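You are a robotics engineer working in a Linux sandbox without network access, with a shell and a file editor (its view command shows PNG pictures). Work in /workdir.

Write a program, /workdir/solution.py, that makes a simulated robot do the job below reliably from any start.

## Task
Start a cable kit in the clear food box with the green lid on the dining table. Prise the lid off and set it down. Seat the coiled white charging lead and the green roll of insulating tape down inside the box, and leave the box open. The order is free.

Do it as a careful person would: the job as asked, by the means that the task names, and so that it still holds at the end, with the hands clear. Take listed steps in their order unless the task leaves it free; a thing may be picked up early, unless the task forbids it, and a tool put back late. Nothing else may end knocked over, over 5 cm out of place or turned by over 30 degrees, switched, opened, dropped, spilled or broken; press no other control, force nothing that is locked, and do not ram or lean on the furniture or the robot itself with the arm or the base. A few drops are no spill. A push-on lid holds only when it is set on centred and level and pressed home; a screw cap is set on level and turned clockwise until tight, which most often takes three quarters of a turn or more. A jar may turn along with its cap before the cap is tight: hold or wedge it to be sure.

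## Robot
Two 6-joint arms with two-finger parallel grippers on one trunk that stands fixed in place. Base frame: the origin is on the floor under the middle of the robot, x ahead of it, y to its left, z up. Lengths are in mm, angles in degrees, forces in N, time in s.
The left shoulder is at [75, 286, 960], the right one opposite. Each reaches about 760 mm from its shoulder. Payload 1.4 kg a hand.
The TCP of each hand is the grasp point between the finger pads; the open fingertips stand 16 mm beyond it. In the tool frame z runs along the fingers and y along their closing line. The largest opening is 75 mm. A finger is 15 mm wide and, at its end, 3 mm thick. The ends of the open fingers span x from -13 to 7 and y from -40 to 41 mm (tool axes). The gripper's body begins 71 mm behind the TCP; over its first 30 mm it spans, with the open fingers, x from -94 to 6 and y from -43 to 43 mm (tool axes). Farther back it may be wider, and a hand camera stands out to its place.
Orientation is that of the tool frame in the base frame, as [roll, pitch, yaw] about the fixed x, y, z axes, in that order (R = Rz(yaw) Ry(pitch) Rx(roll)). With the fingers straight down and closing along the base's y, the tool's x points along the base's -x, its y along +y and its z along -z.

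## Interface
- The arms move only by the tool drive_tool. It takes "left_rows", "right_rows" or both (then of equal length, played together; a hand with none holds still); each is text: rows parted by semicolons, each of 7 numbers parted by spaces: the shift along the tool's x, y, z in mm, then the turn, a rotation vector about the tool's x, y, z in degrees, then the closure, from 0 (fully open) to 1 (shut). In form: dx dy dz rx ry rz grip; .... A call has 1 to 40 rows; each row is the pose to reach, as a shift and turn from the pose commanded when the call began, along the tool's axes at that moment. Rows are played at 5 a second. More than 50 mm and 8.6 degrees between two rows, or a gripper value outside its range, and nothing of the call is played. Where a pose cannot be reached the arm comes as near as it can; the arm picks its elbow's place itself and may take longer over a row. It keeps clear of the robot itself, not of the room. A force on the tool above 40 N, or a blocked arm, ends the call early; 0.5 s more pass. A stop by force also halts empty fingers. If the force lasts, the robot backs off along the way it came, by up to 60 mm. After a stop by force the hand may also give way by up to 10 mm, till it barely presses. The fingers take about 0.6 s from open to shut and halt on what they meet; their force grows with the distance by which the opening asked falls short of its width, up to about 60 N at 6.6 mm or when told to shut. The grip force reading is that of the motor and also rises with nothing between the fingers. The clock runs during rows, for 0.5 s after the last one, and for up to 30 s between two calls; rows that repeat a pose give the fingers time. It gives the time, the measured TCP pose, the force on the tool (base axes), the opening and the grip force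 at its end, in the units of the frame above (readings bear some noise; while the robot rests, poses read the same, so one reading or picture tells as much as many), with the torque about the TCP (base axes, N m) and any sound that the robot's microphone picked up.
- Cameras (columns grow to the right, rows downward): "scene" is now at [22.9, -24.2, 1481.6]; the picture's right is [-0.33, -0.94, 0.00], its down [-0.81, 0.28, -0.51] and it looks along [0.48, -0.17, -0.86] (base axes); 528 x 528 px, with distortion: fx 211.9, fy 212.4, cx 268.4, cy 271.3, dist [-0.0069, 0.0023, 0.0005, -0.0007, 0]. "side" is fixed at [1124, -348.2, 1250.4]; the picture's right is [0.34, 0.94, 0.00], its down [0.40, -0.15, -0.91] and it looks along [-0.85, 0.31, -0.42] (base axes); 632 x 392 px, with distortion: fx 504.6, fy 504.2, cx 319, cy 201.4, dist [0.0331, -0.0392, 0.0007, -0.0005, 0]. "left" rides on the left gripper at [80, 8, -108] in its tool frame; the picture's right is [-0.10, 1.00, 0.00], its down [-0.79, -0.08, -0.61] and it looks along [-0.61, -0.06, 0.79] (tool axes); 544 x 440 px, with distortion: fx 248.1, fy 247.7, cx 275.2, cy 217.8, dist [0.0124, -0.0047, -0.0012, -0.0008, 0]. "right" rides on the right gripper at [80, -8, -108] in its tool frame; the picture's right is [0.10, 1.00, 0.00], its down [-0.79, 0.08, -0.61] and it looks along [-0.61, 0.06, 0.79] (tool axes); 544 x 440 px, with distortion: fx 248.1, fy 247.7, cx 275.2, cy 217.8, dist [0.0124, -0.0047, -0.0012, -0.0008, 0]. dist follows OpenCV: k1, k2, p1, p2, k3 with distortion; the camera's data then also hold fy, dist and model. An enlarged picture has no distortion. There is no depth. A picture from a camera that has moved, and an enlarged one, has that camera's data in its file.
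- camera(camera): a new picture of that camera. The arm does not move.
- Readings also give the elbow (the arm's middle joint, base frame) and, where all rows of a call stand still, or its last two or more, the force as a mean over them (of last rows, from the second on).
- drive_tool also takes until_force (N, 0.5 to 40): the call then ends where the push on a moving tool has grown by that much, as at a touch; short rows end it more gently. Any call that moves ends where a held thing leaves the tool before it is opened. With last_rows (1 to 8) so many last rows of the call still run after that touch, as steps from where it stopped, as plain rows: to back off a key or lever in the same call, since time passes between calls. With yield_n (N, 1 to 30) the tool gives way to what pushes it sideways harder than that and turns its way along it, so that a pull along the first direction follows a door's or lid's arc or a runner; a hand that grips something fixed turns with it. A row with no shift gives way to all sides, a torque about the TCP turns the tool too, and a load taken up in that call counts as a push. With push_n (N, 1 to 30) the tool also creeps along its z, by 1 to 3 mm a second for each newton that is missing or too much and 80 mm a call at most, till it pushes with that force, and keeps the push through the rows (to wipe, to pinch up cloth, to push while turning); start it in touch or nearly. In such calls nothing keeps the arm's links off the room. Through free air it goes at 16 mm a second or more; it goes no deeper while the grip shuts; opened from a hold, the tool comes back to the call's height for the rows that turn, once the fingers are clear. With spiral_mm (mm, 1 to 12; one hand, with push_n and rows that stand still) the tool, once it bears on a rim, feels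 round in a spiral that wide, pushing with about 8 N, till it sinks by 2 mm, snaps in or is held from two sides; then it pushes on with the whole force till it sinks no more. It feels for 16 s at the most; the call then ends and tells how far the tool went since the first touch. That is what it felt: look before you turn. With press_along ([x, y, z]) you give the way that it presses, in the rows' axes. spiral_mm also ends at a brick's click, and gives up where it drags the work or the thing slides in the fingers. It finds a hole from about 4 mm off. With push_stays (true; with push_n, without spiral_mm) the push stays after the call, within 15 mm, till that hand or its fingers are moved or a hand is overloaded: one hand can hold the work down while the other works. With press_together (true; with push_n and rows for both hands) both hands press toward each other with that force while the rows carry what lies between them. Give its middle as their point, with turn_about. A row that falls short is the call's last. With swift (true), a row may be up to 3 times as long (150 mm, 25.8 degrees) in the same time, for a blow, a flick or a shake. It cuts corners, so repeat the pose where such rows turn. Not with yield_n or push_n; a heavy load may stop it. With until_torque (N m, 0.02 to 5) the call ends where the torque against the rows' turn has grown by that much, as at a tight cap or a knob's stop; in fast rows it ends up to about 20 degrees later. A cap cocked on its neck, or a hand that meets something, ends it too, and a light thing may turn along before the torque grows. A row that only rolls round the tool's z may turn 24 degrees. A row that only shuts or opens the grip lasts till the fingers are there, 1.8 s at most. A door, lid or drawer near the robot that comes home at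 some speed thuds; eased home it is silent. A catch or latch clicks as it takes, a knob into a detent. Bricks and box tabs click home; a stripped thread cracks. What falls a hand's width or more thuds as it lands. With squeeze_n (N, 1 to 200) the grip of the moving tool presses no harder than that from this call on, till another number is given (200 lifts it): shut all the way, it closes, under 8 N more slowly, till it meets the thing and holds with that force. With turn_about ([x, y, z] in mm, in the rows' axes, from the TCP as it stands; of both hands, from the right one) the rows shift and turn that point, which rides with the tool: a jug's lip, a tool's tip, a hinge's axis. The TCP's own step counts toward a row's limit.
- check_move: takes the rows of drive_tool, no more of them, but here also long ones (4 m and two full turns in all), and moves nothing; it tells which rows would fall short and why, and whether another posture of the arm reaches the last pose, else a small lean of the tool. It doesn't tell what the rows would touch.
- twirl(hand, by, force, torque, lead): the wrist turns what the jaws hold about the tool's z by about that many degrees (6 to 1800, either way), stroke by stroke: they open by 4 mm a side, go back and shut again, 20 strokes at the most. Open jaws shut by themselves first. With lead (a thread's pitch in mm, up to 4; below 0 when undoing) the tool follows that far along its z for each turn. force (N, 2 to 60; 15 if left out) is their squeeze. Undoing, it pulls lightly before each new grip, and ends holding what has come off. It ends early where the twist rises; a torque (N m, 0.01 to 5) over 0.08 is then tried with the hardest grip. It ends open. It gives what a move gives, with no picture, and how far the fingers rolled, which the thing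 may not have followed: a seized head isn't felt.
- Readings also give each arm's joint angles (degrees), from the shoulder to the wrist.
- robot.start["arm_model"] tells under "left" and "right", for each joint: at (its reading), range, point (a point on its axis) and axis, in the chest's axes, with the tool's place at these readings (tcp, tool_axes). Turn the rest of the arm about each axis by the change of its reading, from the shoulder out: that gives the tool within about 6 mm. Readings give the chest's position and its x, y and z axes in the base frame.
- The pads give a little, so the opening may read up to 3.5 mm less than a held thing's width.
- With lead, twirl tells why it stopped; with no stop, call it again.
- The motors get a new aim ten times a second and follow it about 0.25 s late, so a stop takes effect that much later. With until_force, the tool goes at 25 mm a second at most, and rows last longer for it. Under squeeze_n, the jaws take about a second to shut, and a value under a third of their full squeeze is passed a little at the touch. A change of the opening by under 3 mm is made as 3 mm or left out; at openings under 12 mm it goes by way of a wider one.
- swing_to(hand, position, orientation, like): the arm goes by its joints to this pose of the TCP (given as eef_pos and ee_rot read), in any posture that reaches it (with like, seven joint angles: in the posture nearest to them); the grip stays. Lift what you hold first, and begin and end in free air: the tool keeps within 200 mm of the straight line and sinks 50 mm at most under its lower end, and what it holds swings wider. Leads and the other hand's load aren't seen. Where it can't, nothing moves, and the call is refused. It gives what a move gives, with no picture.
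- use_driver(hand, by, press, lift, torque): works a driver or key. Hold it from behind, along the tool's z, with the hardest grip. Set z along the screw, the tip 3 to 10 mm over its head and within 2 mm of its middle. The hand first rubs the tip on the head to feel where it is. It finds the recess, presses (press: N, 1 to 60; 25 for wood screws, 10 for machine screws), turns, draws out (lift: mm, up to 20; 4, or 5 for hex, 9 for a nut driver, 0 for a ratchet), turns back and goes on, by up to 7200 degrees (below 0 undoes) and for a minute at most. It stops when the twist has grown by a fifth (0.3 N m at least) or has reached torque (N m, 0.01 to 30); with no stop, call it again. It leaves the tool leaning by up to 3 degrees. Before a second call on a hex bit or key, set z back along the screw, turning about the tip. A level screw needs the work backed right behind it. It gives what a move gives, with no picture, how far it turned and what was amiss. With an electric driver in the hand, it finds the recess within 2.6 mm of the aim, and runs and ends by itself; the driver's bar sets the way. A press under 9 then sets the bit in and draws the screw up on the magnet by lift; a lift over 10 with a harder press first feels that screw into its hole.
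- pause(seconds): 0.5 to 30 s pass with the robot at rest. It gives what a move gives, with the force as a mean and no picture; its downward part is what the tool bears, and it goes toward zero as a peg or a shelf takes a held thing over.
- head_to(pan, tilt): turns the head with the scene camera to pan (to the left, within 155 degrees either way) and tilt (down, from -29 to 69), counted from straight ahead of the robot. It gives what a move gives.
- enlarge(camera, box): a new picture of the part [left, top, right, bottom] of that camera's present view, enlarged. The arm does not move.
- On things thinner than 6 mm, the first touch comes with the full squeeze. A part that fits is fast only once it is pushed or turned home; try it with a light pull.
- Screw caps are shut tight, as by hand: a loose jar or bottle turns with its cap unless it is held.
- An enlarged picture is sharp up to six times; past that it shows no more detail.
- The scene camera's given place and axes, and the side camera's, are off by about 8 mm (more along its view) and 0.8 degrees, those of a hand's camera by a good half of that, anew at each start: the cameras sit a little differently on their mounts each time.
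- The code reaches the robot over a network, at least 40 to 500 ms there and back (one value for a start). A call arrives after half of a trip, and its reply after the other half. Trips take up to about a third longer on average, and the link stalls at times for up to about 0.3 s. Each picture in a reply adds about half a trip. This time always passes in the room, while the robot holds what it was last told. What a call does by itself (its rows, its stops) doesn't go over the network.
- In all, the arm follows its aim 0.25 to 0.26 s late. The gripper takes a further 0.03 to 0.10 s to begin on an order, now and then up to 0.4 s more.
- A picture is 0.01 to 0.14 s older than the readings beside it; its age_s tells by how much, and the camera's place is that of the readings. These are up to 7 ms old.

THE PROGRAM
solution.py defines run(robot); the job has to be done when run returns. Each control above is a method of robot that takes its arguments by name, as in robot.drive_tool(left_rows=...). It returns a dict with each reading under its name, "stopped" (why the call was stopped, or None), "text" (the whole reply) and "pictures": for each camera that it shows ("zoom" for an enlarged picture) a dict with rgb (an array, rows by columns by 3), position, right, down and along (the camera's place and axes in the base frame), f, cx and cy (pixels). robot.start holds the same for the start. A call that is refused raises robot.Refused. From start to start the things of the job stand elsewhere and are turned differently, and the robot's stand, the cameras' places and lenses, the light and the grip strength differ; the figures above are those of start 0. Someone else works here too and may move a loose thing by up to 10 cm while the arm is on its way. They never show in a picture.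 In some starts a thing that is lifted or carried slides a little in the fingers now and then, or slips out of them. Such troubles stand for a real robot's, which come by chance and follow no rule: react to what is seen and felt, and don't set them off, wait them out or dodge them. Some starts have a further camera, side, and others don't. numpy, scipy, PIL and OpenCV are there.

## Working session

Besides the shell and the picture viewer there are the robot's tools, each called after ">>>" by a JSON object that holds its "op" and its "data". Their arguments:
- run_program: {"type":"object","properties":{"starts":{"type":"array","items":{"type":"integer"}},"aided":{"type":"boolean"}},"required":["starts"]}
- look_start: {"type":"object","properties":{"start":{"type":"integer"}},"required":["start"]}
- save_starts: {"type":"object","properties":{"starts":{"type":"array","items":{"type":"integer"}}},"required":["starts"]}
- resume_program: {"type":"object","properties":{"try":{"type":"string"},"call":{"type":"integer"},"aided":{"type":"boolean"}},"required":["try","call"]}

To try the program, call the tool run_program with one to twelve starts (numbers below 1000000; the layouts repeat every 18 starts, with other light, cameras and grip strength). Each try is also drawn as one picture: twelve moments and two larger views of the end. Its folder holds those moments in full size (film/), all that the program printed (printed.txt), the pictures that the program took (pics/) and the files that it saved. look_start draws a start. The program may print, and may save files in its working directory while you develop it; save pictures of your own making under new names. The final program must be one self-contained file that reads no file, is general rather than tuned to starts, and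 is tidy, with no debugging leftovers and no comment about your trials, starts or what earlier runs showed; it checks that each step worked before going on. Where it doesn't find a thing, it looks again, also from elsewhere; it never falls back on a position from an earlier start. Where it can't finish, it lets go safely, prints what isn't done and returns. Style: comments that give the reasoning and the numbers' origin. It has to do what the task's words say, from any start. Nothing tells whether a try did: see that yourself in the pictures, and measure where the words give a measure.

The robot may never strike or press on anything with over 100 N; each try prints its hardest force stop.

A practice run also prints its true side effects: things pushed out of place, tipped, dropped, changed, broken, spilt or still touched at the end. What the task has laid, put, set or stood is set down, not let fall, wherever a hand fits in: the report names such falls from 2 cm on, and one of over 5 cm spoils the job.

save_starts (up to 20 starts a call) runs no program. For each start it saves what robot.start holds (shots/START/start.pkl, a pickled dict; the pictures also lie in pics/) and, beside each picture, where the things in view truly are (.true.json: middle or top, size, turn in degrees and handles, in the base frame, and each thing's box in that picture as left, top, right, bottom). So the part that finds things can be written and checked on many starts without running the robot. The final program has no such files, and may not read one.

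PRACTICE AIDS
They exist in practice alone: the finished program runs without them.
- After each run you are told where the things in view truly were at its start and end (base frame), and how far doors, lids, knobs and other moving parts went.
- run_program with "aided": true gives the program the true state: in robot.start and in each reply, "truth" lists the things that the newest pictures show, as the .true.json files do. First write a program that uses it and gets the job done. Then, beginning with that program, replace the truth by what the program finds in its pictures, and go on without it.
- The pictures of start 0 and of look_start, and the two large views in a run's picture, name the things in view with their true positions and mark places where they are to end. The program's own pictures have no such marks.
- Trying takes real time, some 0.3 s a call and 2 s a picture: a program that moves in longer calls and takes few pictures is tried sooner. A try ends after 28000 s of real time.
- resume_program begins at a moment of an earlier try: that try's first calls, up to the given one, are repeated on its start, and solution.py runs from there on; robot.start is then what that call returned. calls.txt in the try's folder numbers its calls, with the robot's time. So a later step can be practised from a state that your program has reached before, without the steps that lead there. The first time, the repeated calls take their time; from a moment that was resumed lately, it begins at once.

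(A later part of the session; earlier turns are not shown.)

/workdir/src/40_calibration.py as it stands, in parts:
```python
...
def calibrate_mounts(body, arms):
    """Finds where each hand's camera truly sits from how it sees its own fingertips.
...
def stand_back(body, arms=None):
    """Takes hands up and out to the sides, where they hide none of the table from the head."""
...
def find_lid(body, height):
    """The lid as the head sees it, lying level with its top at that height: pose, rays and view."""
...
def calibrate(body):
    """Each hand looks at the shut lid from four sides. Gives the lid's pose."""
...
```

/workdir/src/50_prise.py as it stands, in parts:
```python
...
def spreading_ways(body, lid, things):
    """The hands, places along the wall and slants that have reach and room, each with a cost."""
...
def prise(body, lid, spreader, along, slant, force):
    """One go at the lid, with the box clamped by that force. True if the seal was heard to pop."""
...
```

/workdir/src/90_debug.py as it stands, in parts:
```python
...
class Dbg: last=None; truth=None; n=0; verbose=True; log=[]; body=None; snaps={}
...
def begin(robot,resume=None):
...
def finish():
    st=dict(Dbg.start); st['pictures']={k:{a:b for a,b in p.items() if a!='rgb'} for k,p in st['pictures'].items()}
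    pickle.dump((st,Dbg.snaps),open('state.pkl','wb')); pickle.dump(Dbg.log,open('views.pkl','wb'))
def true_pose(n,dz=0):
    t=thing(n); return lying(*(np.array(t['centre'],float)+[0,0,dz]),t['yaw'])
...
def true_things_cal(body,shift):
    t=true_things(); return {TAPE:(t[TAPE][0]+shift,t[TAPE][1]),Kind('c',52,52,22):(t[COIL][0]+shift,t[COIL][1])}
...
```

```bash
cd /workdir && cat src/30_vision.py src/40_calibration.py
```

```text
# ---------------------------------------------------------------- pictures

FINE = 248.0  # a hand camera's focal length: misfits are counted in its pixels


class View:
    """A picture with its camera's place, which follows later changes of the calibration."""

    def __init__(self, body, picture, arm):
        self.body, self.arm, self.rgb, self.focal = body, arm, picture["rgb"], picture["f"]
        self.matrix = np.array([[picture["f"], 0, picture["cx"]],
                                [0, picture.get("fy", picture["f"]), picture["cy"]], [0, 0, 1.0]])
        self.distortion = np.array(picture.get("dist", [0] * 5), float)
        axes = np.array([picture["right"], picture["down"], picture["along"]], float).T
        self.given = np.array(picture["position"], float), Rotation.from_matrix(axes).as_matrix()
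        if arm:
            self.q = arm.q.copy()
            self.on_tool = within(arm.reading, self.given[0]), arm.reading[1].T @ self.given[1]

    @property
    def pose(self):
        if self.arm:
            return chain(self.arm.pose_at(self.q), (self.on_tool[0] + self.arm.mount, self.on_tool[1]))
        error = self.body.head_error
        return self.given[0] + error[:3], turn(error[3:]) @ self.given[1]

    def pixels(self, points):
        """Where points of the room show. Those beside or behind the camera land outside the picture."""
        local = within(self.pose, points)
        flat = np.clip(local[..., :2] / np.maximum(local[..., 2:], 1e-3), -2.5, 2.5).reshape(-1, 2)
        x, y = flat.T
        k1, k2, p1, p2, k3 = self.distortion[:5]
        r2 = np.minimum(x * x + y * y, 3.0)
        radial = 1 + r2 * (k1 + r2 * (k2 + r2 * k3))
        bent = np.c_[x * radial + 2 * p1 * x * y + p2 * (r2 + 2 * x * x),
                     y * radial + 2 * p2 * x * y + p1 * (r2 + 2 * y * y), np.ones_like(x)]
        return (bent @ self.matrix.T)[:, :2].reshape(local.shape[:-1] + (2,))

    def slopes(self, pixels):
        """The rays of pixels, as x / z and y / z in the camera's axes."""
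        pixels = np.asarray(pixels, np.float64).reshape(-1, 1, 2)
        return cv2.undistortPoints(pixels, self.matrix, self.distortion).reshape(-1, 2)

    def shows(self, points, border=3):
        pixels = self.pixels(points)
        return ((pixels >= border) & (pixels < np.array(self.rgb.shape[1::-1]) - border)).all(-1)

    def plan(self, middle, reach, grain):
        """The picture laid on the level plane through a point: the colours, the points they belong
        to, and which of them are in the picture."""
        steps = np.arange(-reach, reach + grain / 2, grain)
        points = middle + np.stack([*np.meshgrid(steps, steps), np.zeros((len(steps),) * 2)], -1)
        colours = cv2.remap(self.rgb, self.pixels(points).astype(np.float32), None, cv2.INTER_LINEAR)
        return colours, points, self.shows(points, 1)


def blobs(mask, least):
    """The connected parts of a mask with at least that many pixels, the largest first."""
    count, labels, stats, _ = cv2.connectedComponentsWithStats(mask.astype(np.uint8))
    order = 1 + np.argsort(-stats[1:, cv2.CC_STAT_AREA])
    return [labels == i for i in order if stats[i, cv2.CC_STAT_AREA] >= least]


def disc(radius):
    return cv2.getStructuringElement(cv2.MORPH_ELLIPSE, (2 * round(radius) + 1,) * 2)


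def green(rgb):
    """Where green outweighs both other colours. The 25 keeps the grain of dark parts from counting."""
    smooth = cv2.GaussianBlur(rgb.astype(np.float32), (0, 0), 0.7)
    excess = (smooth[..., 1] - np.maximum(smooth[..., 0], smooth[..., 2])) / (smooth[..., 1] + 25)
    return cv2.morphologyEx((excess > 0.07).astype(np.uint8), cv2.MORPH_OPEN, np.ones((3, 3)))


def border_points(rgb, mask):
    """Points of a blob's outer border, set to a fraction of a pixel where the colour is half way.
    Stretches along something black are left out: there a finger hides the true border."""
    contours, _ = cv2.findContours(mask.astype(np.uint8), cv2.RETR_EXTERNAL, cv2.CHAIN_APPROX_NONE)
    points = max(contours, key=len)[:, 0].astype(float)
    smooth = ndimage.gaussian_filter1d(points, 2.5, axis=0, mode="wrap")
    along = np.roll(smooth, -1, 0) - np.roll(smooth, 1, 0)
    outward = along[:, ::-1] * [-1, 1] / (np.linalg.norm(along, axis=1, keepdims=True) + 1e-9)
    keep = ((points > 5) & (points < np.array(mask.shape[::-1]) - 6)).all(1)
    keep &= np.arange(len(points)) % max(2, len(points) // 200) == 0
    points, outward = points[keep], outward[keep]
    if not len(points):
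        return points
    steps = np.arange(-3.5, 4.6, 0.5)
    across = (points[:, None] + steps[:, None] * outward[:, None]).astype(np.float32)
    colours = cv2.remap(rgb.astype(np.float32), across, None, cv2.INTER_LINEAR)
    inner, outer = colours[:, :3].mean(1, keepdims=True), colours[:, -3:].mean(1, keepdims=True)
    change = outer - inner
    outside = np.clip(((colours - inner) * change).sum(-1) / ((change ** 2).sum(-1) + 1e-6), 0, 1)
    points = points + (steps[-1] + 0.25 - outside.sum(1, keepdims=True) * 0.5) * outward
    return points[outer[:, 0].max(1) > 75]


def outline_misfit(camera, points, slopes):
    """How far rays pass outside the outline of a convex thing, in pixels of a hand camera."""
    local = within(camera, points)
    local = local[local[:, 2] > 8]
    if len(local) < 20:
        return np.full(len(slopes), FINE)
    sides = ConvexHull(local[:, :2] / local[:, 2:], qhull_options="QJ").equations
    return (slopes @ sides[:, :2].T + sides[:, 2]).max(1) * FINE


def green_border(view, points):
    """The rays to the border of the green that lies nearest to where a thing is expected."""
    expected = np.zeros(view.rgb.shape[:2], np.uint8)
    cv2.fillConvexPoly(expected, cv2.convexHull(view.pixels(points).astype(np.int32)), 1)
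    away = ndimage.distance_transform_edt(1 - expected)
    parts = blobs(green(view.rgb), max(40, expected.sum() / 30))[:5]
    far = [np.median(away[part]) for part in parts]
    border = [border_points(view.rgb, part) for part, d in zip(parts, far) if d < min(far) + 10]
    border = np.concatenate(border) if border else []
    return view.slopes(border) if len(border) >= 20 else None


def robust_fit(misfit, spread, scales=(8, 3, 1, 0.4)):
    """The changes that make most misfits small, each change being expected within its spread.
    The misfits that count are narrowed down step by step, so that stray points drop out."""
    def residuals(x, scale):
        d = misfit(x)  # neighbours share their errors, so all together count as ten points
        return np.r_[np.sign(d) * scale * np.sqrt(np.log1p((d / scale) ** 2) * 10 / len(d)), x / spread]
    x = np.zeros(len(spread))
    for scale in scales:
        x = least_squares(residuals, x, args=(scale * 2,), x_scale=spread, max_nfev=20).x
    return x


def fit_green(view, shape, guess, spread, pivot=None):
    """Fits a convex green thing to its outline, beginning at a guess; `spread` tells how far that
    may be off in shift and in turn about a pivot. Gives the pose and the rays that agree, or None."""
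    slopes = green_border(view, placed(guess, shape))
    if slopes is None:
        return None
    camera, pivot = view.pose, guess[0] if pivot is None else pivot

    def moved(x):
        spin = turn(x[3:])
        return pivot + spin @ (guess[0] - pivot) + x[:3], spin @ guess[1]

    def misfit(x):
        return outline_misfit(camera, placed(moved(x), shape), slopes)

    x = robust_fit(misfit, np.array(spread, float))
    agree = abs(misfit(x)) < max(0.4, min(1.2, 1.5 * FINE / view.focal))
    return (moved(x), slopes[agree]) if agree.sum() >= max(20, 0.4 * len(slopes)) else None


def lid_in_plan(view, middle, reach, height):
    """A rough pose of the lid, if a green patch of its size lies at that height near a point."""
    grain = 3.0
    colours, points, _ = view.plan(np.r_[middle[:2], height - 4], reach, grain)
    # A disc wider than the tape's wall fits into the lid alone, which parts the two where they meet.
    broad = cv2.morphologyEx(green(colours), cv2.MORPH_OPEN, disc(22 / grain))
    for part in blobs(broad, 0.5 * 4 * LID_A * LID_B / grain ** 2):
        (x, y), (a, b), angle = cv2.minAreaRect(points[part][:, :2].astype(np.float32))
        if a < b:
            a, b, angle = b, a, angle + 90
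        if abs(a - 2 * LID_A) < 30 and abs(b - 2 * LID_B) < 30:
            return lying(x, y, height, wrapped(angle, 180))
    return None


# ---------------------------------------------------------------- calibration

# The corner of a fingertip that its camera sees as the finger's apex, with the hand wide open.
APEX = np.array([4.0, 39.0, 16.0])
FINGER_BOX = [170, 120, 380, 290]  # the part of a hand's picture that holds both tips
WORK_MIDDLE = np.array([550.0, 0.0, 0.0])  # the middle of what both arms reach on a table


def finger_apexes(wide, shut, expected):
    """The pixels of the fingertips, from what changes between a wide and a shut hand."""
    a, b = (np.log(cv2.GaussianBlur(view.rgb.astype(np.float32), (0, 0), 1) + 20) for view in (wide, shut))
    # The exposure changes too: it is read off the background above the tips, where not burnt out.
    background = np.maximum(a, b).max(2) < np.log(250)
    background[len(background) * 2 // 3:] = False
    exposure = np.median((a - b)[background], axis=0) if background.any() else 0
    changed = (np.linalg.norm(a - b - exposure, axis=2) > 0.45).astype(np.uint8)
    changed = cv2.morphologyEx(changed, cv2.MORPH_OPEN, np.ones((3, 3)))
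    zoom, apexes = wide.focal / FINE, []
    for u, v in expected:
        left, top = int(max(u - 28 * zoom, 0)), int(max(v - 30 * zoom, 0))
        parts = blobs(changed[top:int(v + 30 * zoom), left:int(u + 28 * zoom)], 30)
        if not parts:
            return None
        rows, columns = np.nonzero(parts[0])
        apexes.append([left + columns[rows < rows.min() + 2 * zoom].mean(), top + rows.min()])
    return np.array(apexes)


def calibrate_mounts(body, arms):
    """Finds where each hand's camera truly sits from how it sees its own fingertips.
    Gives the arms for which the tips did not show clearly."""
    body.grip({arm: WIDEST for arm in arms})
    wide = {arm: body.look(arm, FINGER_BOX) for arm in arms}
    body.grip({arm: 0 for arm in arms})
    unsure = []
    for arm in arms:
        shut = body.look(arm, FINGER_BOX)
        tips = placed(arm.pose, APEX * [[1, -1, 1], [1, 0, 1], [1, 1, 1]])
        arm.mount = np.zeros(3)
        found = finger_apexes(wide[arm], shut, shut.pixels(tips))
        if found is not None:
            fit = least_squares(lambda d: (shut.pixels(tips - arm.pose[1] @ d) - found).ravel(), np.zeros(3))
            # The stated error is about 5 mm, and a good fit misses by a pixel of the whole picture.
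            if length(fit.x) < 22 and abs(fit.fun).max() < 1.5 * shut.focal / FINE:
                arm.mount = fit.x
                continue
        unsure.append(arm)
    body.grip({arm: WIDEST for arm in arms})
    return unsure


def viewing(arm, point, heading, slope, distance, roll=0):
    """The pose that shows a point to a hand's camera from that direction and distance, in the open
    part of the picture: 17 degrees from the tool's z, between the picture's edge and the fingers."""
    sight = aim(heading, slope, roll)
    axes = sight @ turn([0, 17, 0])
    return point - distance * sight[:, 2] - axes @ [80, 8 * arm.sign, -108], axes


def stand_back(body, arms=None):
    """Takes hands up and out to the sides, where they hide none of the table from the head."""
    arms = arms or body.arms
    height = body.table + 230
    low = {arm: (np.r_[arm.pose[0][:2], height - 60], arm.pose[1]) for arm in arms
           if arm.pose[0][2] < height - 80}
    if low:
        body.go(low)
    body.go({arm: (np.array([340, 410 * arm.sign, height]), aim(-30 * arm.sign, 55)) for arm in arms}, 40)


def find_lid(body, height):
    """The lid as the head sees it, lying level with its top at that height: pose, rays and view."""
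    whole = body.look()
    rough = lid_in_plan(whole, WORK_MIDDLE, 520, height)
    if rough is None:
        return None
    view = body.look_closely(whole, rough[0], 130)
    fit = fit_green(view, LID, rough, [20, 20, 0.1, 0.01, 0.01, 10])
    return fit and (*fit, view)


def adjust(body, lid, sightings):
    """Finds the joints' offsets, the head camera's error and the lid's true place together, so that
    all sightings of the level lid agree. Gives the lid and the worst sighting's misfit."""
    def apply(x):
        body.left.offset, body.right.offset, body.head_error = x[:6], x[6:12], x[12:18]
        return lying(*(lid[0] + x[18:21]), yaw_of(lid) + x[21])

    def misfits(x):
        points = placed(apply(x), LID)
        return [outline_misfit(view.pose, points, rays[::3]) for view, rays in sightings]

    # The stated errors: some degrees at the wrists, 8 mm and 0.8 degrees for the head's camera.
    spread = np.array([1.5, 1.5, 1.5, 3, 3, 3] * 2 + [8] * 3 + [0.8] * 3 + [25, 25, 4, 3])
    # The joints' play moves whole outlines by a pixel or two, so each counts as a few points only.
    weights = [(0.5 if view.arm else 4.0) * np.sqrt(30 / len(rays)) for view, rays in sightings]
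    fit = least_squares(lambda x: np.concatenate([w * d for w, d in zip(weights, misfits(x))] + [x / spread]),
                        np.zeros(22), x_scale=spread, max_nfev=25)
    worst = max(np.sqrt(np.mean(d ** 2)) for d in misfits(fit.x))
    return apply(fit.x), worst


def calibrate(body):
    """Each hand looks at the shut lid from four sides. Gives the lid's pose."""
    stand_back(body)
    for _ in range(3):
        seen = find_lid(body, body.table + SHUT_HEIGHT)
        if seen is None:
            raise Trouble("the green lid is nowhere to be seen")
        lid, rays, view = seen
        sightings = [(view, rays)]
        for heading, slope, distance, roll in ((65, 28, 380, 0), (55, 25, 290, 50),
                                               (35, 45, 370, -15), (55, 42, 340, 20)):
            body.go({arm: viewing(arm, lid[0] + [0, 35 * arm.sign, 0], -heading * arm.sign, slope,
                                  distance, -roll * arm.sign) for arm in body.arms}, 40)
            for arm in body.arms:
                view = body.look(arm)
                fit = fit_green(view, LID, lid, [15] * 3 + [5] * 3, arm.pose[0])
                if fit:
                    sightings.append((view, fit[1]))
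        lid, worst = adjust(body, lid, sightings)
        stand_back(body)
        # Outlines that cannot be made to agree mean that the box was moved in between.
        if worst < 4 and all(sum(view.arm is arm for view, _ in sightings) >= 3 for arm in body.arms):
            body.table = lid[0][2] - SHUT_HEIGHT
            return lid
        body.left.offset = body.right.offset = body.head_error = np.zeros(6)
    raise Trouble("the hands' cameras do not agree on where the lid is")
```

```bash
cd /workdir && cat src/45_room.py src/50_prise.py src/55_lid.py
```

```text
# ---------------------------------------------------------------- room for the hands

class Kind:
    """The outer form of a thing: an upright prism over the curve |x/a|^power + |y/b|^power = 1.
    The thing's frame is at the middle of its top."""

    def __init__(self, name, a, b, height, power=2.0):
        self.name, self.a, self.b, self.height, self.power = name, a, b, height, power

    def outside(self, local):
        """About how far points in the thing's frame lie outside its outline, seen from above."""
        x, y = abs(local[..., 0]) + 1e-6, abs(local[..., 1]) + 1e-6
        size = ((x / self.a) ** self.power + (y / self.b) ** self.power) ** (1 / self.power)
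        slope = np.hypot((x / self.a / size) ** (self.power - 1) / self.a,
                         (y / self.b / size) ** (self.power - 1) / self.b)
        return (size - 1) / slope

    def room(self, pose, points):
        """How near points come to the thing."""
        local = within(pose, points)
        return float(np.maximum(self.outside(local), local[..., 2]).min())


LID_KIND = Kind("lid", LID_A, LID_B, LID_THICK, SQUARENESS)
BOX = Kind("box", 88.0, 65.0, 69.0, SQUARENESS)
TAPE = Kind("tape", 31.0, 31.0, 19.0)
COIL = Kind("lead", 52.0, 37.0, 22.0)


def finger_points(gap):
    """Points on the fingers in tool axes. From a tip of 14 by 3 mm, a finger grows wider toward -x
    and thicker; the sizes are from pictures of the hands."""
    points = []
    for z in np.arange(16, -63, -6.0):
        edge = np.interp(-z, [-16, 15, 40, 48], [-7, -34, -62, -90])
        thick = np.interp(-z, [-16, 64], [3, 22])
        points += [(x, y * side, z) for x in np.linspace(edge, 7, 6)
                   for y in (gap / 2, gap / 2 + thick) for side in (1, -1)]
    return np.array(points)


def palm_points(arm):
    """Points on the rest of a hand in tool axes: the fingers' rail, the wrist and the camera."""
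    rail = list(itertools.product(np.linspace(-94, 6, 8), np.linspace(-43, 43, 7), (-71, -86, -101)))
    wrist = [ring(33, 33, z, count=12) + [-44, 0, 0] for z in (-115, -140, -170, -200)]
    camera = np.array(list(itertools.product((-14, 0, 14), repeat=3))) + [80, 8 * arm.sign, -118]
    return np.concatenate([rail, *wrist, camera])


def hand_points(arm, gap):
    return np.r_[finger_points(gap), palm_points(arm)]


def room_for(points, things):
    """How near points come to any of the things, which are given as {kind: pose}."""
    return min([kind.room(pose, points) for kind, pose in things.items()], default=np.inf)


# ---------------------------------------------------------------- prising the lid

# The box is too light to stay down when its lid is lifted, and too wide for a hand. So one hand,
# the spreader, sets its lower fingertip on the wall and its upper one under the lid's skirt, and
# opens. The other hand backs the box from the far side, which gives the lower tip its friction.
SKIRT = 5.0  # how far the lid stands out over the wall
SPREAD_GAP = 10.0  # the opening at which the spreader comes in
TIP_CORNER = np.array([7.0, 0.0, 16.0])  # the fingertips' corner on the camera's side
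BACKING_POINT = np.array([-20.0, 0.0, 1.0])  # on the fingers' slanted edges
# The spreader's heading into the wall and its pitch. The lower tip has the friction of its pad only
# while the fingers meet the wall at over 42 degrees; these give 44. The steeper one keeps the hand
# just clear of the table, the flatter one asks less of the wrist's range.
SLANTS = (55, 23), (51, 19)
BACKING_PITCH = 42.0  # sets these edges upright


def facing(lid):
    """The lid's frame, turned by quarters till its x points ahead, and its half width along y."""
    quarters = round(yaw_of(lid) / 90)
    return (lid[0], lid[1] @ turn(UP * -90 * quarters)), LID_A if quarters % 2 else LID_B


def spreader_axes(sign, heading, pitch, lead=8.5):
    """Tool axes at the left (+1) or right wall. The lower tip is nearer to the wall by `lead`
    degrees, 3 more than the wall leans, so that it alone bears on it."""
    z = aim(-heading * sign, pitch)[:, 2]
    inward = np.array([0, -sign, 0.0])
    across = inward - z * (z @ inward)
    along_wall = unit(np.cross(z, across))
    along_wall *= -np.sign(along_wall[2])
    lean = np.arcsin(np.sin(np.radians(lead)) / length(across))
    down = along_wall * np.cos(lean) + unit(across) * np.sin(lean)
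    return np.c_[np.cross(down * sign, z), down * sign, z]


def spreader_pose(arm, lid, along, slant, out=0, up=0):
    """The pose that has the upper fingertip at the wall, 2 mm under the skirt."""
    frame, half = facing(lid)
    axes = spreader_axes(arm.sign, *slant)
    tip = np.array([along, arm.sign * (half - SKIRT + out), up - LID_THICK - 2])
    return chain(frame, (tip - axes @ (TIP_CORNER - [0, arm.sign * (SPREAD_GAP / 2 + 3), 0]), axes))


def backer_pose(arm, lid, along, out=0, up=0):
    """The pose that has both open fingers on the straight part of the lid's edge."""
    frame, half = facing(lid)
    axes = aim(-90 * arm.sign, BACKING_PITCH)
    edge = np.array([np.clip(along - 5, -20, 20), arm.sign * (half + out), up - 3])
    return chain(frame, (edge - axes @ BACKING_POINT, axes))


def lid_from_hand(body, arm, lid):
    """The lid's pose as one hand sees it nearby, which takes out what calibration leaves over.
    A lid that rests on the box is level, so a tilt in the fit is the hand's and is left out."""
    fit = fit_green(body.look(arm), LID, lid, [4] * 3 + [1.5] * 3, arm.pose[0])
    if fit is None or length(fit[0][0] - lid[0]) > 20:
        raise Trouble("the lid is not where it was seen")
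    return fit[0]


def spreading_ways(body, lid, things):
    """The hands, places along the wall and slants that have reach and room, each with a cost."""
    ways = {}
    for arm, along, slant in itertools.product(body.arms, (5, -10, 20, -25, 35, -40), SLANTS):
        poses = [spreader_pose(arm, lid, along, slant, out) for out in (0, 12, 25)]
        room = room_for(np.concatenate([placed(pose, hand_points(arm, 26)) for pose in poses]), things)
        backer = body.other(arm)
        if room > 10 and arm.reaches(poses[0]) and backer.reaches(backer_pose(backer, lid, along)):
            ways[arm, along, slant] = abs(along - 5) / 2 - min(room, 25) + 20 * SLANTS.index(slant)
    return ways


def prise(body, lid, spreader, along, slant, force):
    """One go at the lid, with the box clamped by that force. True if the seal was heard to pop."""
    backer = body.other(spreader)
    seen = lid

    def stand(out, up=0):
        return {spreader: spreader_pose(spreader, seen, along, slant, out, up),
                backer: backer_pose(backer, lid, along, out, up)}

    spreader.gap_command, backer.gap_command = SPREAD_GAP, 66
    body.go(stand(50, 70), 40)
    for out, up in ((25, 25), (12, 0)):
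        seen = lid_from_hand(body, spreader, seen)
        body.go(stand(out, up), 15, exact=True)
    seen = lid_from_hand(body, spreader, seen)
    body.go(stand(2), 5, exact=True)
    touch, trim = stand(-1), {spreader: 0, backer: 0}
    inward = facing(lid)[0][1][:, 1] * -spreader.sign
    lower_tip = TIP_CORNER + [0, spreader.sign * (SPREAD_GAP / 2 + 3), 0]

    def clamp(push):
        # The spreader pushes square to the wall, which leans by 5 degrees. The backer bears higher
        # up, and leans down a little to keep the box from tipping.
        return {spreader: spreader.pressing(touch[spreader], (inward + UP / 10) * push, lower_tip) + trim[spreader],
                backer: backer.pressing(touch[backer], -(inward + UP / 5) * push, BACKING_POINT) + trim[backer]}

    try:
        for part in (1 / 3, 2 / 3, 1, 1):
            body.ease(clamp(force * part), rows=3)
            for arm, (p, R) in touch.items():  # all but the give along the push is made up for
                trim[arm] = trim[arm] + arm.angles((p + inward * ((arm.pose[0] - p) @ inward), R)) - arm.q
            if part == 1:  # the arm bends more than its readings tell, which its camera shows
                axes = spreader_pose(spreader, lid_from_hand(body, spreader, seen), along, slant)[1]
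                touch[spreader] = placed(touch[spreader], lower_tip) - axes @ lower_tip, axes
        body.ease(clamp(force))
        Dbg.probe(body, spreader, seen)
        for gap in (15, 20, 25):
            if "pop" not in body.sounds:
                spreader.gap_command = gap
                body.ease(clamp(force), rows=1, hold=2)
                Dbg.probe(body, spreader, seen)
    finally:
        if "pop" in body.sounds:  # lets the lid down on the rim again
            spreader.gap_command = SPREAD_GAP
        body.ease({arm: arm.angles(pose) for arm, pose in stand(0, 2).items()}, rows=8)
        body.go(stand(20, 4), 6)
        body.go(stand(45, 50), 20)
    return "pop" in body.sounds


# ---------------------------------------------------------------- moving the lid

# The loose lid is pinched where it stands out over the wall, with the hand nearly level.
PINCH_GAP = 26.0
PINCH_PITCH = 5.0
LAYING_PITCH = 15.0  # keeps the hand's rail off the table while the lid's far edge is on it


def pinch_pose(arm, lid, heading, out=0, up=0):
    """The pose with the lid's edge between the fingers. The lower tip goes 2 mm beyond the wall:
    the box yields, and so the finger is surely as far under the skirt as it can be."""
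    frame, half = facing(lid)
    axes = aim(-heading * arm.sign, PINCH_PITCH, -90 * arm.sign)
    tip = np.array([-half * np.cos(np.radians(heading)), arm.sign * (half - SKIRT - 2 + out), up - LID_THICK / 2])
    return chain(frame, (tip - axes @ [0, 0, 16], axes))


def laying_pose(arm, held, place, heading, table):
    """The pose that has the held lid's middle over a place and its far edge on the table."""
    axes = aim(heading, LAYING_PITCH, -90 * arm.sign)
    lid = chain((np.zeros(3), axes), held)
    return np.r_[place[:2] - lid[0][:2], table - placed(lid, LID)[:, 2].min()], axes


def laying_place(body, arm, held, box, things):
    """The nearest bare place for the lid and the heading for the hand, with a cost; or None."""
    places = []
    for ahead, aside, heading in itertools.product(range(-20, 241, 20), range(0, 381, 20), (80, 60, 40)):
        place = box[0] + [ahead, aside * arm.sign, 0]
        places.append((np.hypot(ahead, aside) + (80 - heading), place, -heading * arm.sign))
    hand = hand_points(arm, 36)
    for cost, place, heading in sorted(places, key=lambda place: place[0]):
        pose = laying_pose(arm, held, place, heading, body.table)
        outline = placed(chain(pose, held), LID[::3]) * [1, 1, 0] + UP * body.table
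        if outline[:, 0].min() < box[0][0] - 110 or outline[:, 0].max() > box[0][0] + 230:
            continue
        flat = lying(*place[:2], 0, yaw_of(chain(pose, held)))
        if any(LID_KIND.outside(within(flat, thing[0])) < 0 for thing in things.values()):
            continue
        back = pose[0] - 30 * level(heading) - 16 * UP, pose[1]
        if (room_for(outline, {BOX: box}) > 25 and room_for(outline, things) > 35
                and room_for(np.r_[placed(pose, hand), placed(back, hand)], {BOX: box, **things}) > 12
                and arm.reaches(pose) and arm.reaches(back)):
            return cost, place, heading
    return None


def held_lid(body, arm, expected):
    """The lid's pose in the hand, as its camera sees it."""
    fit = fit_green(body.look(arm), LID, chain(arm.pose, expected), [4] * 3 + [6] * 3, arm.pose[0])
    if fit is None or arm.gap < 3:
        raise Trouble("the lid is not in the hand")
    return within(arm.pose, fit[0][0]), arm.pose[1].T @ fit[0][1]


def take_lid_off(body, lid, box, things):
    plans = []
    for arm in body.arms:
        heading = next((h for h in (90, 86, 82, 78, 74) if all(
            arm.reaches(pinch_pose(arm, lid, h, out, up)) for out, up in ((0, 0), (30, 0), (0, 30)))), None)
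        if heading:
            pose = pinch_pose(arm, lid, heading)
            held = within(pose, lid[0]), pose[1].T @ turn(pose[1][:, 0] * -PINCH_PITCH * arm.sign) @ lid[1]
            held = held[1] @ within(lid, pose[0]) * -1, held[1]
            spot = laying_place(body, arm, held, box, things)
            room = room_for(placed(pinch_pose(arm, lid, heading, 15), hand_points(arm, PINCH_GAP)), things)
            if spot:
                plans.append((spot[0] + 10 * (90 - heading) - 10 * min(room, 15), arm, heading, held, spot))
    if not plans:
        raise Trouble("there is no room for the lid")
    _, arm, heading, held, (_, place, laying_heading) = min(plans, key=lambda plan: plan[0])
    print('pinch', arm.side, heading, place, laying_heading, held[0], turn_of(held[1]))
    stand_back(body, [body.other(arm)])
    arm.gap_command = PINCH_GAP
    body.go({arm: pinch_pose(arm, lid, heading, 50, 60)})
    for out, up in ((30, 25), (14, 0)):
        lid = lid_from_hand(body, arm, lid)
        body.go({arm: pinch_pose(arm, lid, heading, out, up)}, 15, exact=True)
    lid = lid_from_hand(body, arm, lid)
    body.go({arm: pinch_pose(arm, lid, heading)}, 4, exact=True)
    Dbg.snap(body, arm)
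    body.grip({arm: 0})
    Dbg.snap(body, arm)
    body.go({arm: pinch_pose(arm, lid, heading, 2, 40)}, 5)
    held = held_lid(body, arm, held)
    print('held', held[0], turn_of(held[1]), arm.gap)
    Dbg.snap(body, arm)
    pose = laying_pose(arm, held, place, laying_heading, body.table)
    high = aim(laying_heading, PINCH_PITCH, -90 * arm.sign)
    body.go({arm: (np.r_[pose[0][:2], arm.pose[0][2]], high)}, 15)
    body.go({arm: (pose[0] + 15 * UP, pose[1])}, 12, exact=True)
    held = held_lid(body, arm, held)
    print('held', held[0], turn_of(held[1]), arm.gap)
    pose = laying_pose(arm, held, place, laying_heading, body.table - 1)
    body.go({arm: pose}, 4, exact=True)
    Dbg.snap(body, arm)
    # The near edge sinks with the lower finger, till that is just over the table.
    for gap in (18, 27, 36):
        arm.gap_command = gap
        spare = placed(pose, hand_points(arm, 36))[:, 2].min() - body.table - 4
        body.go({arm: (pose[0] - UP * spare * (gap - 9) / 27, pose[1])}, 3)
    Dbg.snap(body, arm)
    body.shift(arm, -25 * level(laying_heading), speed=6)
    Dbg.snap(body, arm)
    stand_back(body, [arm])
```

```bash
cd /workdir && cat src/90_debug.py src/x5.py src/x6.py b.sh; cat dev/off.py dev/vw.py dev/r4.py dev/lay.py
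```

```text
# ---- debug layer
import pickle,sys,time
np.set_printoptions(precision=1,suppress=True,linewidth=170)
class Dbg: last=None; truth=None; n=0; verbose=True; log=[]; body=None; snaps={}
def thing(n):
    t=[t for t in Dbg.truth if t['name']==n and 'centre' in t and t['centre'][0]<790]
    return t[0] if t else Dbg.known.get(n)
Dbg.known={}; Dbg.said={}
def tr():
    if not Dbg.truth: return ''
    o=[]
    for n,k in (('food box','box'),('lid','lid'),('coiled charging lead','coil'),('insulating tape','tape')):
        t=thing(n)
        if t:
            s=f"{k} {[int(round(v)) for v in t['centre']]} y{t['yaw']:.0f} t{t['tilt']}"
            if Dbg.said.get(k)!=s: o.append(s)
            Dbg.said[k]=s; Dbg.known[n]=t
    return ' | '.join(o)
_call=Body.call
def call(self,name,**a):
    r=_call(self,name,**a); Dbg.n+=1; Dbg.body=self; Dbg.last=r if 'left_eef_pos' in r else Dbg.last
    if r.get('truth'): Dbg.truth=r['truth']
    t=tr()
    if name=='drive_tool' and (Dbg.verbose or (t and Dbg.verbose is not None) or r.get('heard') or r['stopped']):
        s=' ; '.join(f"{arm.side[0]} {arm.pose[0]} F{np.array(r[arm.side+'_wrist_force']).round().astype(int)} g{arm.gap:.0f}" for arm in self.arms if arm.side+'_rows' in a)
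        print(f'[{Dbg.n}]',s,r['stopped'] or '',r.get('heard') or '',t)
    elif t and Dbg.verbose is not None: print(f'[{Dbg.n}]',name,t)
    if 'short' in r['text'] or 'reach' in r['text']: print('   TEXT',r['text'][:300])
    if Dbg.n-1 in Dbg.snaps or True:
        pass
    return r
Body.call=call
def state(b): return dict(table=b.table,head=b.head_error.copy(),arms=[(a.offset.copy(),a.mount.copy(),a.command.copy(),a.gap_command) for a in b.arms])
_play=Body.play
def play(self,*a,**k):
    r=_play(self,*a,**k); Dbg.snaps[Dbg.n]=state(self); return r
Body.play=play
_look=Body.look
def look(self,arm=None,box=None):
    v=_look(self,arm,box); v.n=Dbg.n; Dbg.snaps[Dbg.n]=state(self)
    Dbg.log.append(dict(n=Dbg.n,side=arm and arm.side,box=box,rgb=cv2.imencode('.png',v.rgb)[1],matrix=v.matrix,dist=v.distortion,pose=v.pose,hand=arm and arm.pose,gap=arm and arm.gap,
        truth={n:thing(n) for n in ('food box','lid','coiled charging lead','insulating tape')} if Dbg.truth else None,tag=sys._getframe(2 if sys._getframe(1).f_code.co_name=='look_closely' else 1).f_code.co_name,table=self.table))
    return v
Body.look=look
_fit=fit_green
def fit_green(view,shape,guess,spread,pivot=None):
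    f=_fit(view,shape,guess,spread,pivot)
    if Dbg.verbose:
        if f: print('   fit',getattr(view,'n',''),view.arm and view.arm.side[0],len(f[1]),f[0][0],'d',f[0][0]-guess[0],'rot',turn_of(f[0][1]),*(('tool',within(f[0],view.arm.pose[0]),'y',(f[0][1].T@view.arm.pose[1][:,1]*100).round()) if view.arm else ()))
        else: print('   fit',getattr(view,'n',''),'NONE')
    return f
_adjust=adjust
def adjust(body,lid,s):
    t=time.process_time(); r=_adjust(body,lid,s); print('adjust',len(s),r[0][0],round(yaw_of(r[0]),1),'worst %.2f'%r[1],body.left.offset,body.right.offset,body.head_error,body.left.mount,body.right.mount,'%.1fs'%(time.process_time()-t)); return r
def side(body,X,w=90):
    p=Dbg.start['pictures']['side']; d=np.array(X,float)-p['position']; z=d@p['along']; u,v=p['cx']+p['f']*(d@p['right'])/z,p['cy']+p['f']*(d@p['down'])/z
    h=w*392/632; u=np.clip(u,w,632-w); v=np.clip(v,h,392-h)
    body.call('enlarge',camera='side',box=[int(u-w),int(v-h),int(u+w),int(v+h)])
def begin(robot,resume=None):
    Dbg.truth=robot.start.get('truth'); Dbg.start=robot.start
    if resume:
        run,n=resume; st,snaps=pickle.load(open(f'/workdir/runs/{run}/state.pkl','rb')); Dbg.start=st
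        class R: start={**st,**{k:v for k,v in robot.start.items() if k not in('arm_model','chest position','chest axes')}}
        body=Body(R); body.robot=robot; s=snaps[max(k for k in snaps if k<=n)]; Dbg.n=n; Dbg.snaps={k:v for k,v in snaps.items() if k<=n}
        body.table=s['table']; body.head_error=s['head']
        for a,(o,m,c,g) in zip(body.arms,s['arms']): a.offset,a.mount,a.command,a.gap_command=o,m,c,g
    else: body=Body(robot)
    print(tr()); return body
def finish():
    st=dict(Dbg.start); st['pictures']={k:{a:b for a,b in p.items() if a!='rgb'} for k,p in st['pictures'].items()}
    pickle.dump((st,Dbg.snaps),open('state.pkl','wb')); pickle.dump(Dbg.log,open('views.pkl','wb'))
def true_pose(n,dz=0):
    t=thing(n); return lying(*(np.array(t['centre'],float)+[0,0,dz]),t['yaw'])
def snap(body,arm):
    if 'side' in Dbg.start['pictures'] and Dbg.snaps_on: side(body,arm.pose[0]+arm.pose[1][:,2]*50,110)
Dbg.snap=staticmethod(snap); Dbg.snaps_on=True
def true_things():
    return {TAPE:true_pose('insulating tape',9.5),COIL:true_pose('coiled charging lead',11)}
def true_things_cal(body,shift):
    t=true_things(); return {TAPE:(t[TAPE][0]+shift,t[TAPE][1]),Kind('c',52,52,22):(t[COIL][0]+shift,t[COIL][1])}
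def probe(body,S,lid):
    if not Dbg.probing: return
    f=(_fit(body.look(S),LID,lid,[8]*3+[4]*3,S.pose[0]) or (lid,))[0]; d=np.array([0,S.sign*(S.gap/2+3),0])
    u,l=within(f,placed(S.pose,TIP_CORNER-d)),within(f,placed(S.pose,TIP_CORNER+d)); z=f[1].T@S.pose[1]
    print(f"   g{S.gap:.1f} G{Dbg.last[S.side+'_grasp_force']} up {u[0]:.0f},{abs(u[1]):.1f},{u[2]:.1f} low {l[0]:.1f},{abs(l[1]):.1f},{l[2]:.1f} lead {np.degrees(np.arcsin(-z[1,1])):.1f} nz {abs(z[1,2]):.2f} p {np.degrees(np.arcsin(-z[2,2])):.0f} z{S.pose[0][2]:.0f}",f"t{thing('food box')['tilt']},{thing('lid')['tilt']}" if Dbg.truth else '',body.sounds)
Dbg.probe=staticmethod(probe); Dbg.probing=True
def run(robot):
    body=begin(robot); Dbg.verbose=None
    try:
        print('unsure',len(calibrate_mounts(body,body.arms))); lid=calibrate(body)
        shift=lid[0]-true_pose('lid',5)[0]; print('shift',shift)
        whole=body.look(); things=true_things_cal(body,shift)
        for p in things.values(): body.look_closely(whole,p[0],80)
        tried=[]
        for N in (22,28,28):
            ways=spreading_ways(body,lid,things)
            if not ways: print('no place'); return
            way=min(ways,key=lambda w:ways[w]+30*tried.count(w)); tried.append(way); print('way',way[0].side,way[1:],N)
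            if prise(body,lid,*way,N): break
            stand_back(body); lid=find_lid(body,body.table+73)[0]
        else: print('NO POP'); return
        lid=lid_from_hand(body,way[0],lid); box=lying(*lid[0][:2],body.table+69,yaw_of(lid)); Dbg.verbose=False
        take_lid_off(body,lid,box,things)
        whole=body.look(); body.look_closely(whole,box[0]-30*UP,130)
    except Trouble as e: print('TROUBLE',e)
    finally: finish()
S3=[(0,15),(0,19.5),(0,24)]; TRIES=[((63,31,9),26,11,S3),((59,26,9),26,11,S3),((56,22,9),24,11,S3),((53,19,9),20,11,S3)]
def run(robot):
    global SLANT,DEPTH,STEPS
    body=begin(robot,('024_start3',26)); Dbg.verbose=None
    try:
        shift=np.array([-6.5,1.5,.9])
        for SLANT,N,DEPTH,STEPS in TRIES:
            t=true_pose('lid',5); print(SLANT,N,DEPTH,t[0])
            try:
                if prise(body,(t[0]+shift,t[1]),body.left,5,N): break
            except Trouble as e: print(e)
    finally: finish()
import glob,pickle,sys,json
for f in sorted(glob.glob('/workdir/src/[1-8]*.py')): exec(compile(open(f).read(),f,'exec'))
np.set_printoptions(precision=1,suppress=True,linewidth=170)
def start(n): return pickle.load(open(f'/workdir/shots/{n}/start.pkl','rb'))
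def body_of(n):
    class R: pass
    R.start=start(n); return Body(R)
exec(open('/workdir/dev/off.py').read())
class V(View):
    def __init__(s,d):
        s.__dict__.update(d=d,rgb=cv2.imdecode(d['rgb'],1),matrix=d['matrix'],distortion=d['dist'],focal=d['matrix'][0,0],arm=d['side'],n=d['n'],truth=d['truth'],tag=d['tag'],table=d['table'],box=d['box'])
    @property
    def pose(s): return s.d['pose']
def views(run): return [V(d) for d in pickle.load(open(glob.glob(f'/workdir/runs/{run}*/views.pkl')[0],'rb'))]
def show(name,ims,cols,w=None):
    if w: ims=[cv2.resize(i,(w,int(i.shape[0]*w/i.shape[1])),interpolation=cv2.INTER_AREA) for i in ims]
    H=max(i.shape[0] for i in ims); W=max(i.shape[1] for i in ims)
    ims=[np.pad(i if i.ndim==3 else np.dstack([i]*3),((0,H-i.shape[0]),(0,W-i.shape[1]),(0,0))) for i in ims]; ims+=[ims[0]*0]*(-len(ims)%cols)
    cv2.imwrite(f'/workdir/pics/{name}.png',np.vstack([np.hstack(ims[i:i+cols]) for i in range(0,len(ims),cols)])[...,::-1])
def label(im,t):
    im=np.ascontiguousarray(im); cv2.putText(im,str(t),(3,16),0,.55,(255,0,255),2); return im
exec(open('/workdir/dev/off.py').read())
sys.path.insert(0,'/workdir/dev'); from lay import lay
for n in range(18):
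    b=body_of(n); t=lay(n); P=lambda k,h:lying(*t[k]['centre'][:2],760+h,t[k]['yaw'])
    things={TAPE:P('insulating tape',19),Kind('c',52,52,22):P('coiled charging lead',22)}
    print(n,[(a.side[0],x,s[0]) for (a,x,s),c in sorted(spreading_ways(b,P("lid",73),things).items(),key=lambda i:i[1])[:5]])
import pickle, json, glob
import numpy as np
def lay(i):
    th={}
    for f in glob.glob(f'/workdir/shots/{i}/pics/*.true.json'):
        for t in json.load(open(f))['things']:
            c=t.get('centre')
            if c is None: continue
            if t['name']=='lid' and c[0]>780: continue
            th[t['name']]=t
    return th
if __name__=='__main__':
  for i in range(18):
    th=lay(i); s=pickle.load(open(f'/workdir/shots/{i}/start.pkl','rb'))
    b=np.array(th['food box']['centre'])
    f=lambda n:(np.round(np.array(th[n]['centre'])-b)[:2].tolist(),th[n]['yaw']) if n in th else None
    print(i,b[:2],'tape',f('insulating tape'),'coil',f('coiled charging lead'),np.round(s['left_eef_pos']),np.round(s['right_eef_pos']),s['chest position'])
  for n,t in lay(0).items(): print(n,{k:v for k,v in t.items() if k!='box'})cat: b.sh: No such file or directory
```

```bash
cd /workdir && cat src/b.sh; cat src/x7.py; cat runs/033_start2/printed.txt | head -60; cat dev/r1.py
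```

```text
#!/bin/bash
# b.sh [experiment]: with an argument, adds the debug layer and that experiment
cd /workdir/src; if [ -z "$1" ]; then cat [1-8]*.py > ../solution.py; else cat [1-8]*.py 90_debug.py $1 > ../solution.py; fi; python3 -m py_compile ../solution.py
TRIES=[(nz,ny,N) for nz,ny,N in ((.67,.05,12),(.67,.05,24),(.60,.05,12),(.72,.05,12),(.72,.05,24),(.78,.05,12),(.85,.05,12),(.72,0,12),(.72,.11,12),(.72,-.1,12),(.64,0,12))]
def run(robot):
    body=begin(robot,('024_start3',26)); Dbg.verbose=None; S,B=body.left,body.right; G=40
    low=TIP_CORNER+[0,G/2+3,0]; n=np.array([0,-.993,.118])
    try:
        shift=np.array([-7.5,2,.9]); first=True
        for nz,ny,N in TRIES:
          try:
            t=true_pose('lid',5); lid=lying(*(t[0]+shift),0); seen=lid
            for p in range(12,40,2):
                h=np.degrees(np.arcsin((nz+.118*np.sin(np.radians(p)))/.993/np.cos(np.radians(p))))
                lead=least_squares(lambda l:n@spreader_axes(1,h,p,l[0])[:,1]-ny,[5.]).x[0]; R=spreader_axes(1,h,p,lead)
                P=(np.array([0,63,-15])-R@low,R); z=placed(P,hand_points(S,G))[:,2].min()+73
                if z>6 and S.reaches(chain(lid,P)): break
            else: print(nz,ny,'no pose'); continue
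            def stand(out,up=0): return {S:chain(seen,(P[0]+[0,out,up],R)),B:backer_pose(B,lid,5,out,up)}
            S.gap_command=G; B.gap_command=66
            if first: body.go(stand(50,70),40); first=False
            body.go(stand(15,5),20,exact=True); seen=lid_from_hand(body,S,lid); body.go(stand(3),6,exact=True); T=stand(-1); inward=np.array([0,-1.,0]); trim={S:0,B:0}
            def cmd(N,f=0): return {S:S.pressing(T[S],(inward+UP*.12)*N-UP*f,low)+trim[S],B:B.pressing(T[B],-(inward+UP/5)*N,BACKING_POINT)+trim[B]}
            for part in (.5,1,1):
                body.ease(cmd(N*part),3)
                for a,(q,A) in T.items(): trim[a]=trim[a]+a.angles((q+inward*((a.pose[0]-q)@inward),A))-a.q
            body.ease(cmd(N)); f=_fit(body.look(S),LID,seen,[8]*3+[4]*3,S.pose[0])[0]; m=n@f[1].T@S.pose[1]; z0=placed(S.pose,low)[2]; o=[]
            for F in np.arange(2,24,1.5):
                body.ease(cmd(N,F),1,0); o.append(z0-placed(S.pose,low)[2])
                if len(o)>1 and o[-1]-o[-2]>2.2: break
            print(f'nz {nz} ny {ny} N {N} h{h:.0f} p{p} | meas {m[2]:.3f} {m[1]:.3f} z{within(f,placed(S.pose,low))[2]+o[-1]:.0f} | slip at {F}',np.array(o),body.sounds)
            body.ease({a:a.angles(q) for a,q in stand(1).items()},6); body.go(stand(15,5),8)
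          except Trouble as e: print(nz,ny,e)
    finally: finish()
box [480, -50, 795] y0 t0 | lid [480, -50, 828] y0 t0 | coil [594, -291, 771] y135 t0 | tape [568, 164, 769] y135 t0
unsure 0
adjust 9 [467.4 -59.1 834.6] -0.0 worst 1.56 [ 0.5 -0.1  0.2  3.8 -0.5 -0.3] [-1.5 -0.3  1.2  4.5  0.8 -2.2] [-16.4   2.2  -0.3   0.4   0.5  -0.3] [-1.  -4.3 10.3] [ 0.3  1.1 -0.3] 1.1s
shift [-12.6  -9.1   1.6]
way right (5, (55, 23)) 22
   g10.0 G0.2 up 4,65.7,-10.9 low -7.3,63.4,-21.8 lead 8.3 nz 0.76 p 23 z819 t0,0 
   g14.8 G0.1 up 7,66.4,-7.6 low -7.8,63.4,-21.9 lead 8.4 nz 0.75 p 23 z820 t0,0 
   g19.2 G0.1 up 10,67.1,-7.6 low -7.4,63.0,-25.2 lead 9.5 nz 0.76 p 21 z821 t1,1 
   g24.8 G0.0 up 12,68.4,-6.5 low -9.0,63.0,-28.0 lead 10.2 nz 0.77 p 20 z823 t3,3 
way right (-10, (55, 23)) 28
   g10.0 G0.1 up -7,65.1,-11.0 low -18.1,62.7,-21.9 lead 8.7 nz 0.76 p 22 z820 t0,0 
   g14.5 G0.1 up -4,66.2,-7.9 low -19.0,63.1,-22.1 lead 8.7 nz 0.76 p 22 z821 t0,0 
   g19.8 G0.1 up -4,67.4,-6.1 low -21.9,63.3,-24.1 lead 9.3 nz 0.77 p 21 z823 t2,2 
   g23.8 G0.0 up -3,69.0,-5.4 low -23.5,63.7,-26.1 lead 10.2 nz 0.77 p 20 z824 t3,3 
way right (20, (55, 23)) 28
   g9.2 G0.1 up 20,65.1,-14.0 low 9.5,62.6,-24.5 lead 9.4 nz 0.73 p 23 z818 t0,0 
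   g14.8 G0.2 up 24,65.9,-9.8 low 10.0,62.6,-24.5 lead 9.2 nz 0.73 p 23 z819 t0,0 
   g19.0 G0.1 up 26,67.1,-7.5 low 9.0,62.9,-25.2 lead 9.7 nz 0.74 p 22 z821 t1,1 
   g24.2 G0.0 up 28,68.1,-6.8 low 7.5,62.4,-28.3 lead 10.8 nz 0.74 p 20 z823 t2,2 
NO POP
exec(open('/workdir/dev/off.py').read())
b=body_of(0)
def margin(arm,pose):
    q,miss=arm.solve(pose,arm.zero,np.zeros(6),-30)
    m=np.minimum(q-arm.low,arm.high-q); return f"{m.min():3.0f}j{m.argmin()+1}" if miss<.5 else ' --- '
n=np.array([0,-.993,.118])
for s in ((48,15,8.5),(52,17,8.5),(54,20,8.5),(55,22,8),(56,24,8),(57,26,8),(59,26,9)):
    R=spreader_axes(1,*s); P=(hand_points(b.left,10)-(TIP_CORNER-[0,8,0]))@R.T
    o=[margin(b.left,chain(lying(bx,by,833,0),(np.array([5,62.5,-11])-R@(TIP_CORNER-[0,8,0]),R))) for bx in (480,530,580) for by in (-50,0,50)]
    print(s,'n',(n@R*1000).round(),'v %.2f'%-R[2,1],'low %.1f'%(-73-P[:,2].min()),*o)
```

```bash
cd /workdir/src && sed -i 's/^SLANTS = .*/SLANTS = (48, 15, 8.5), (49, 17, 8.5)/' 50_prise.py && cat > x8.py <<'EOF'
TRIES=[((50,16,7),20),((48,15,8.5),20),((48,15,8.5),28)]
def run(robot):
    global SLANTS
    body=begin(robot); Dbg.verbose=None
    try:
        calibrate_mounts(body,body.arms); lid=calibrate(body)
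        shift=lid[0]-true_pose('lid',5)[0]; print('shift',shift)
        things=true_things_cal(body,shift)
        for slant,N in TRIES:
          try:
            SLANTS=(slant,)
            ways=spreading_ways(body,lid,things)
            if not ways: print('no place',slant); continue
            way=min(ways,key=ways.get); print('way',way[0].side,way[1:],N)
            if prise(body,lid,*way,N): break
          except Trouble as e: print('TROUBLE',e)
          stand_back(body); lid=find_lid(body,body.table+73)[0]
        else: print('NO POP'); return
    except Trouble as e: print('TROUBLE',e)
    finally: finish()
EOF
./b.sh x8.py
```

```text
(no output)
```

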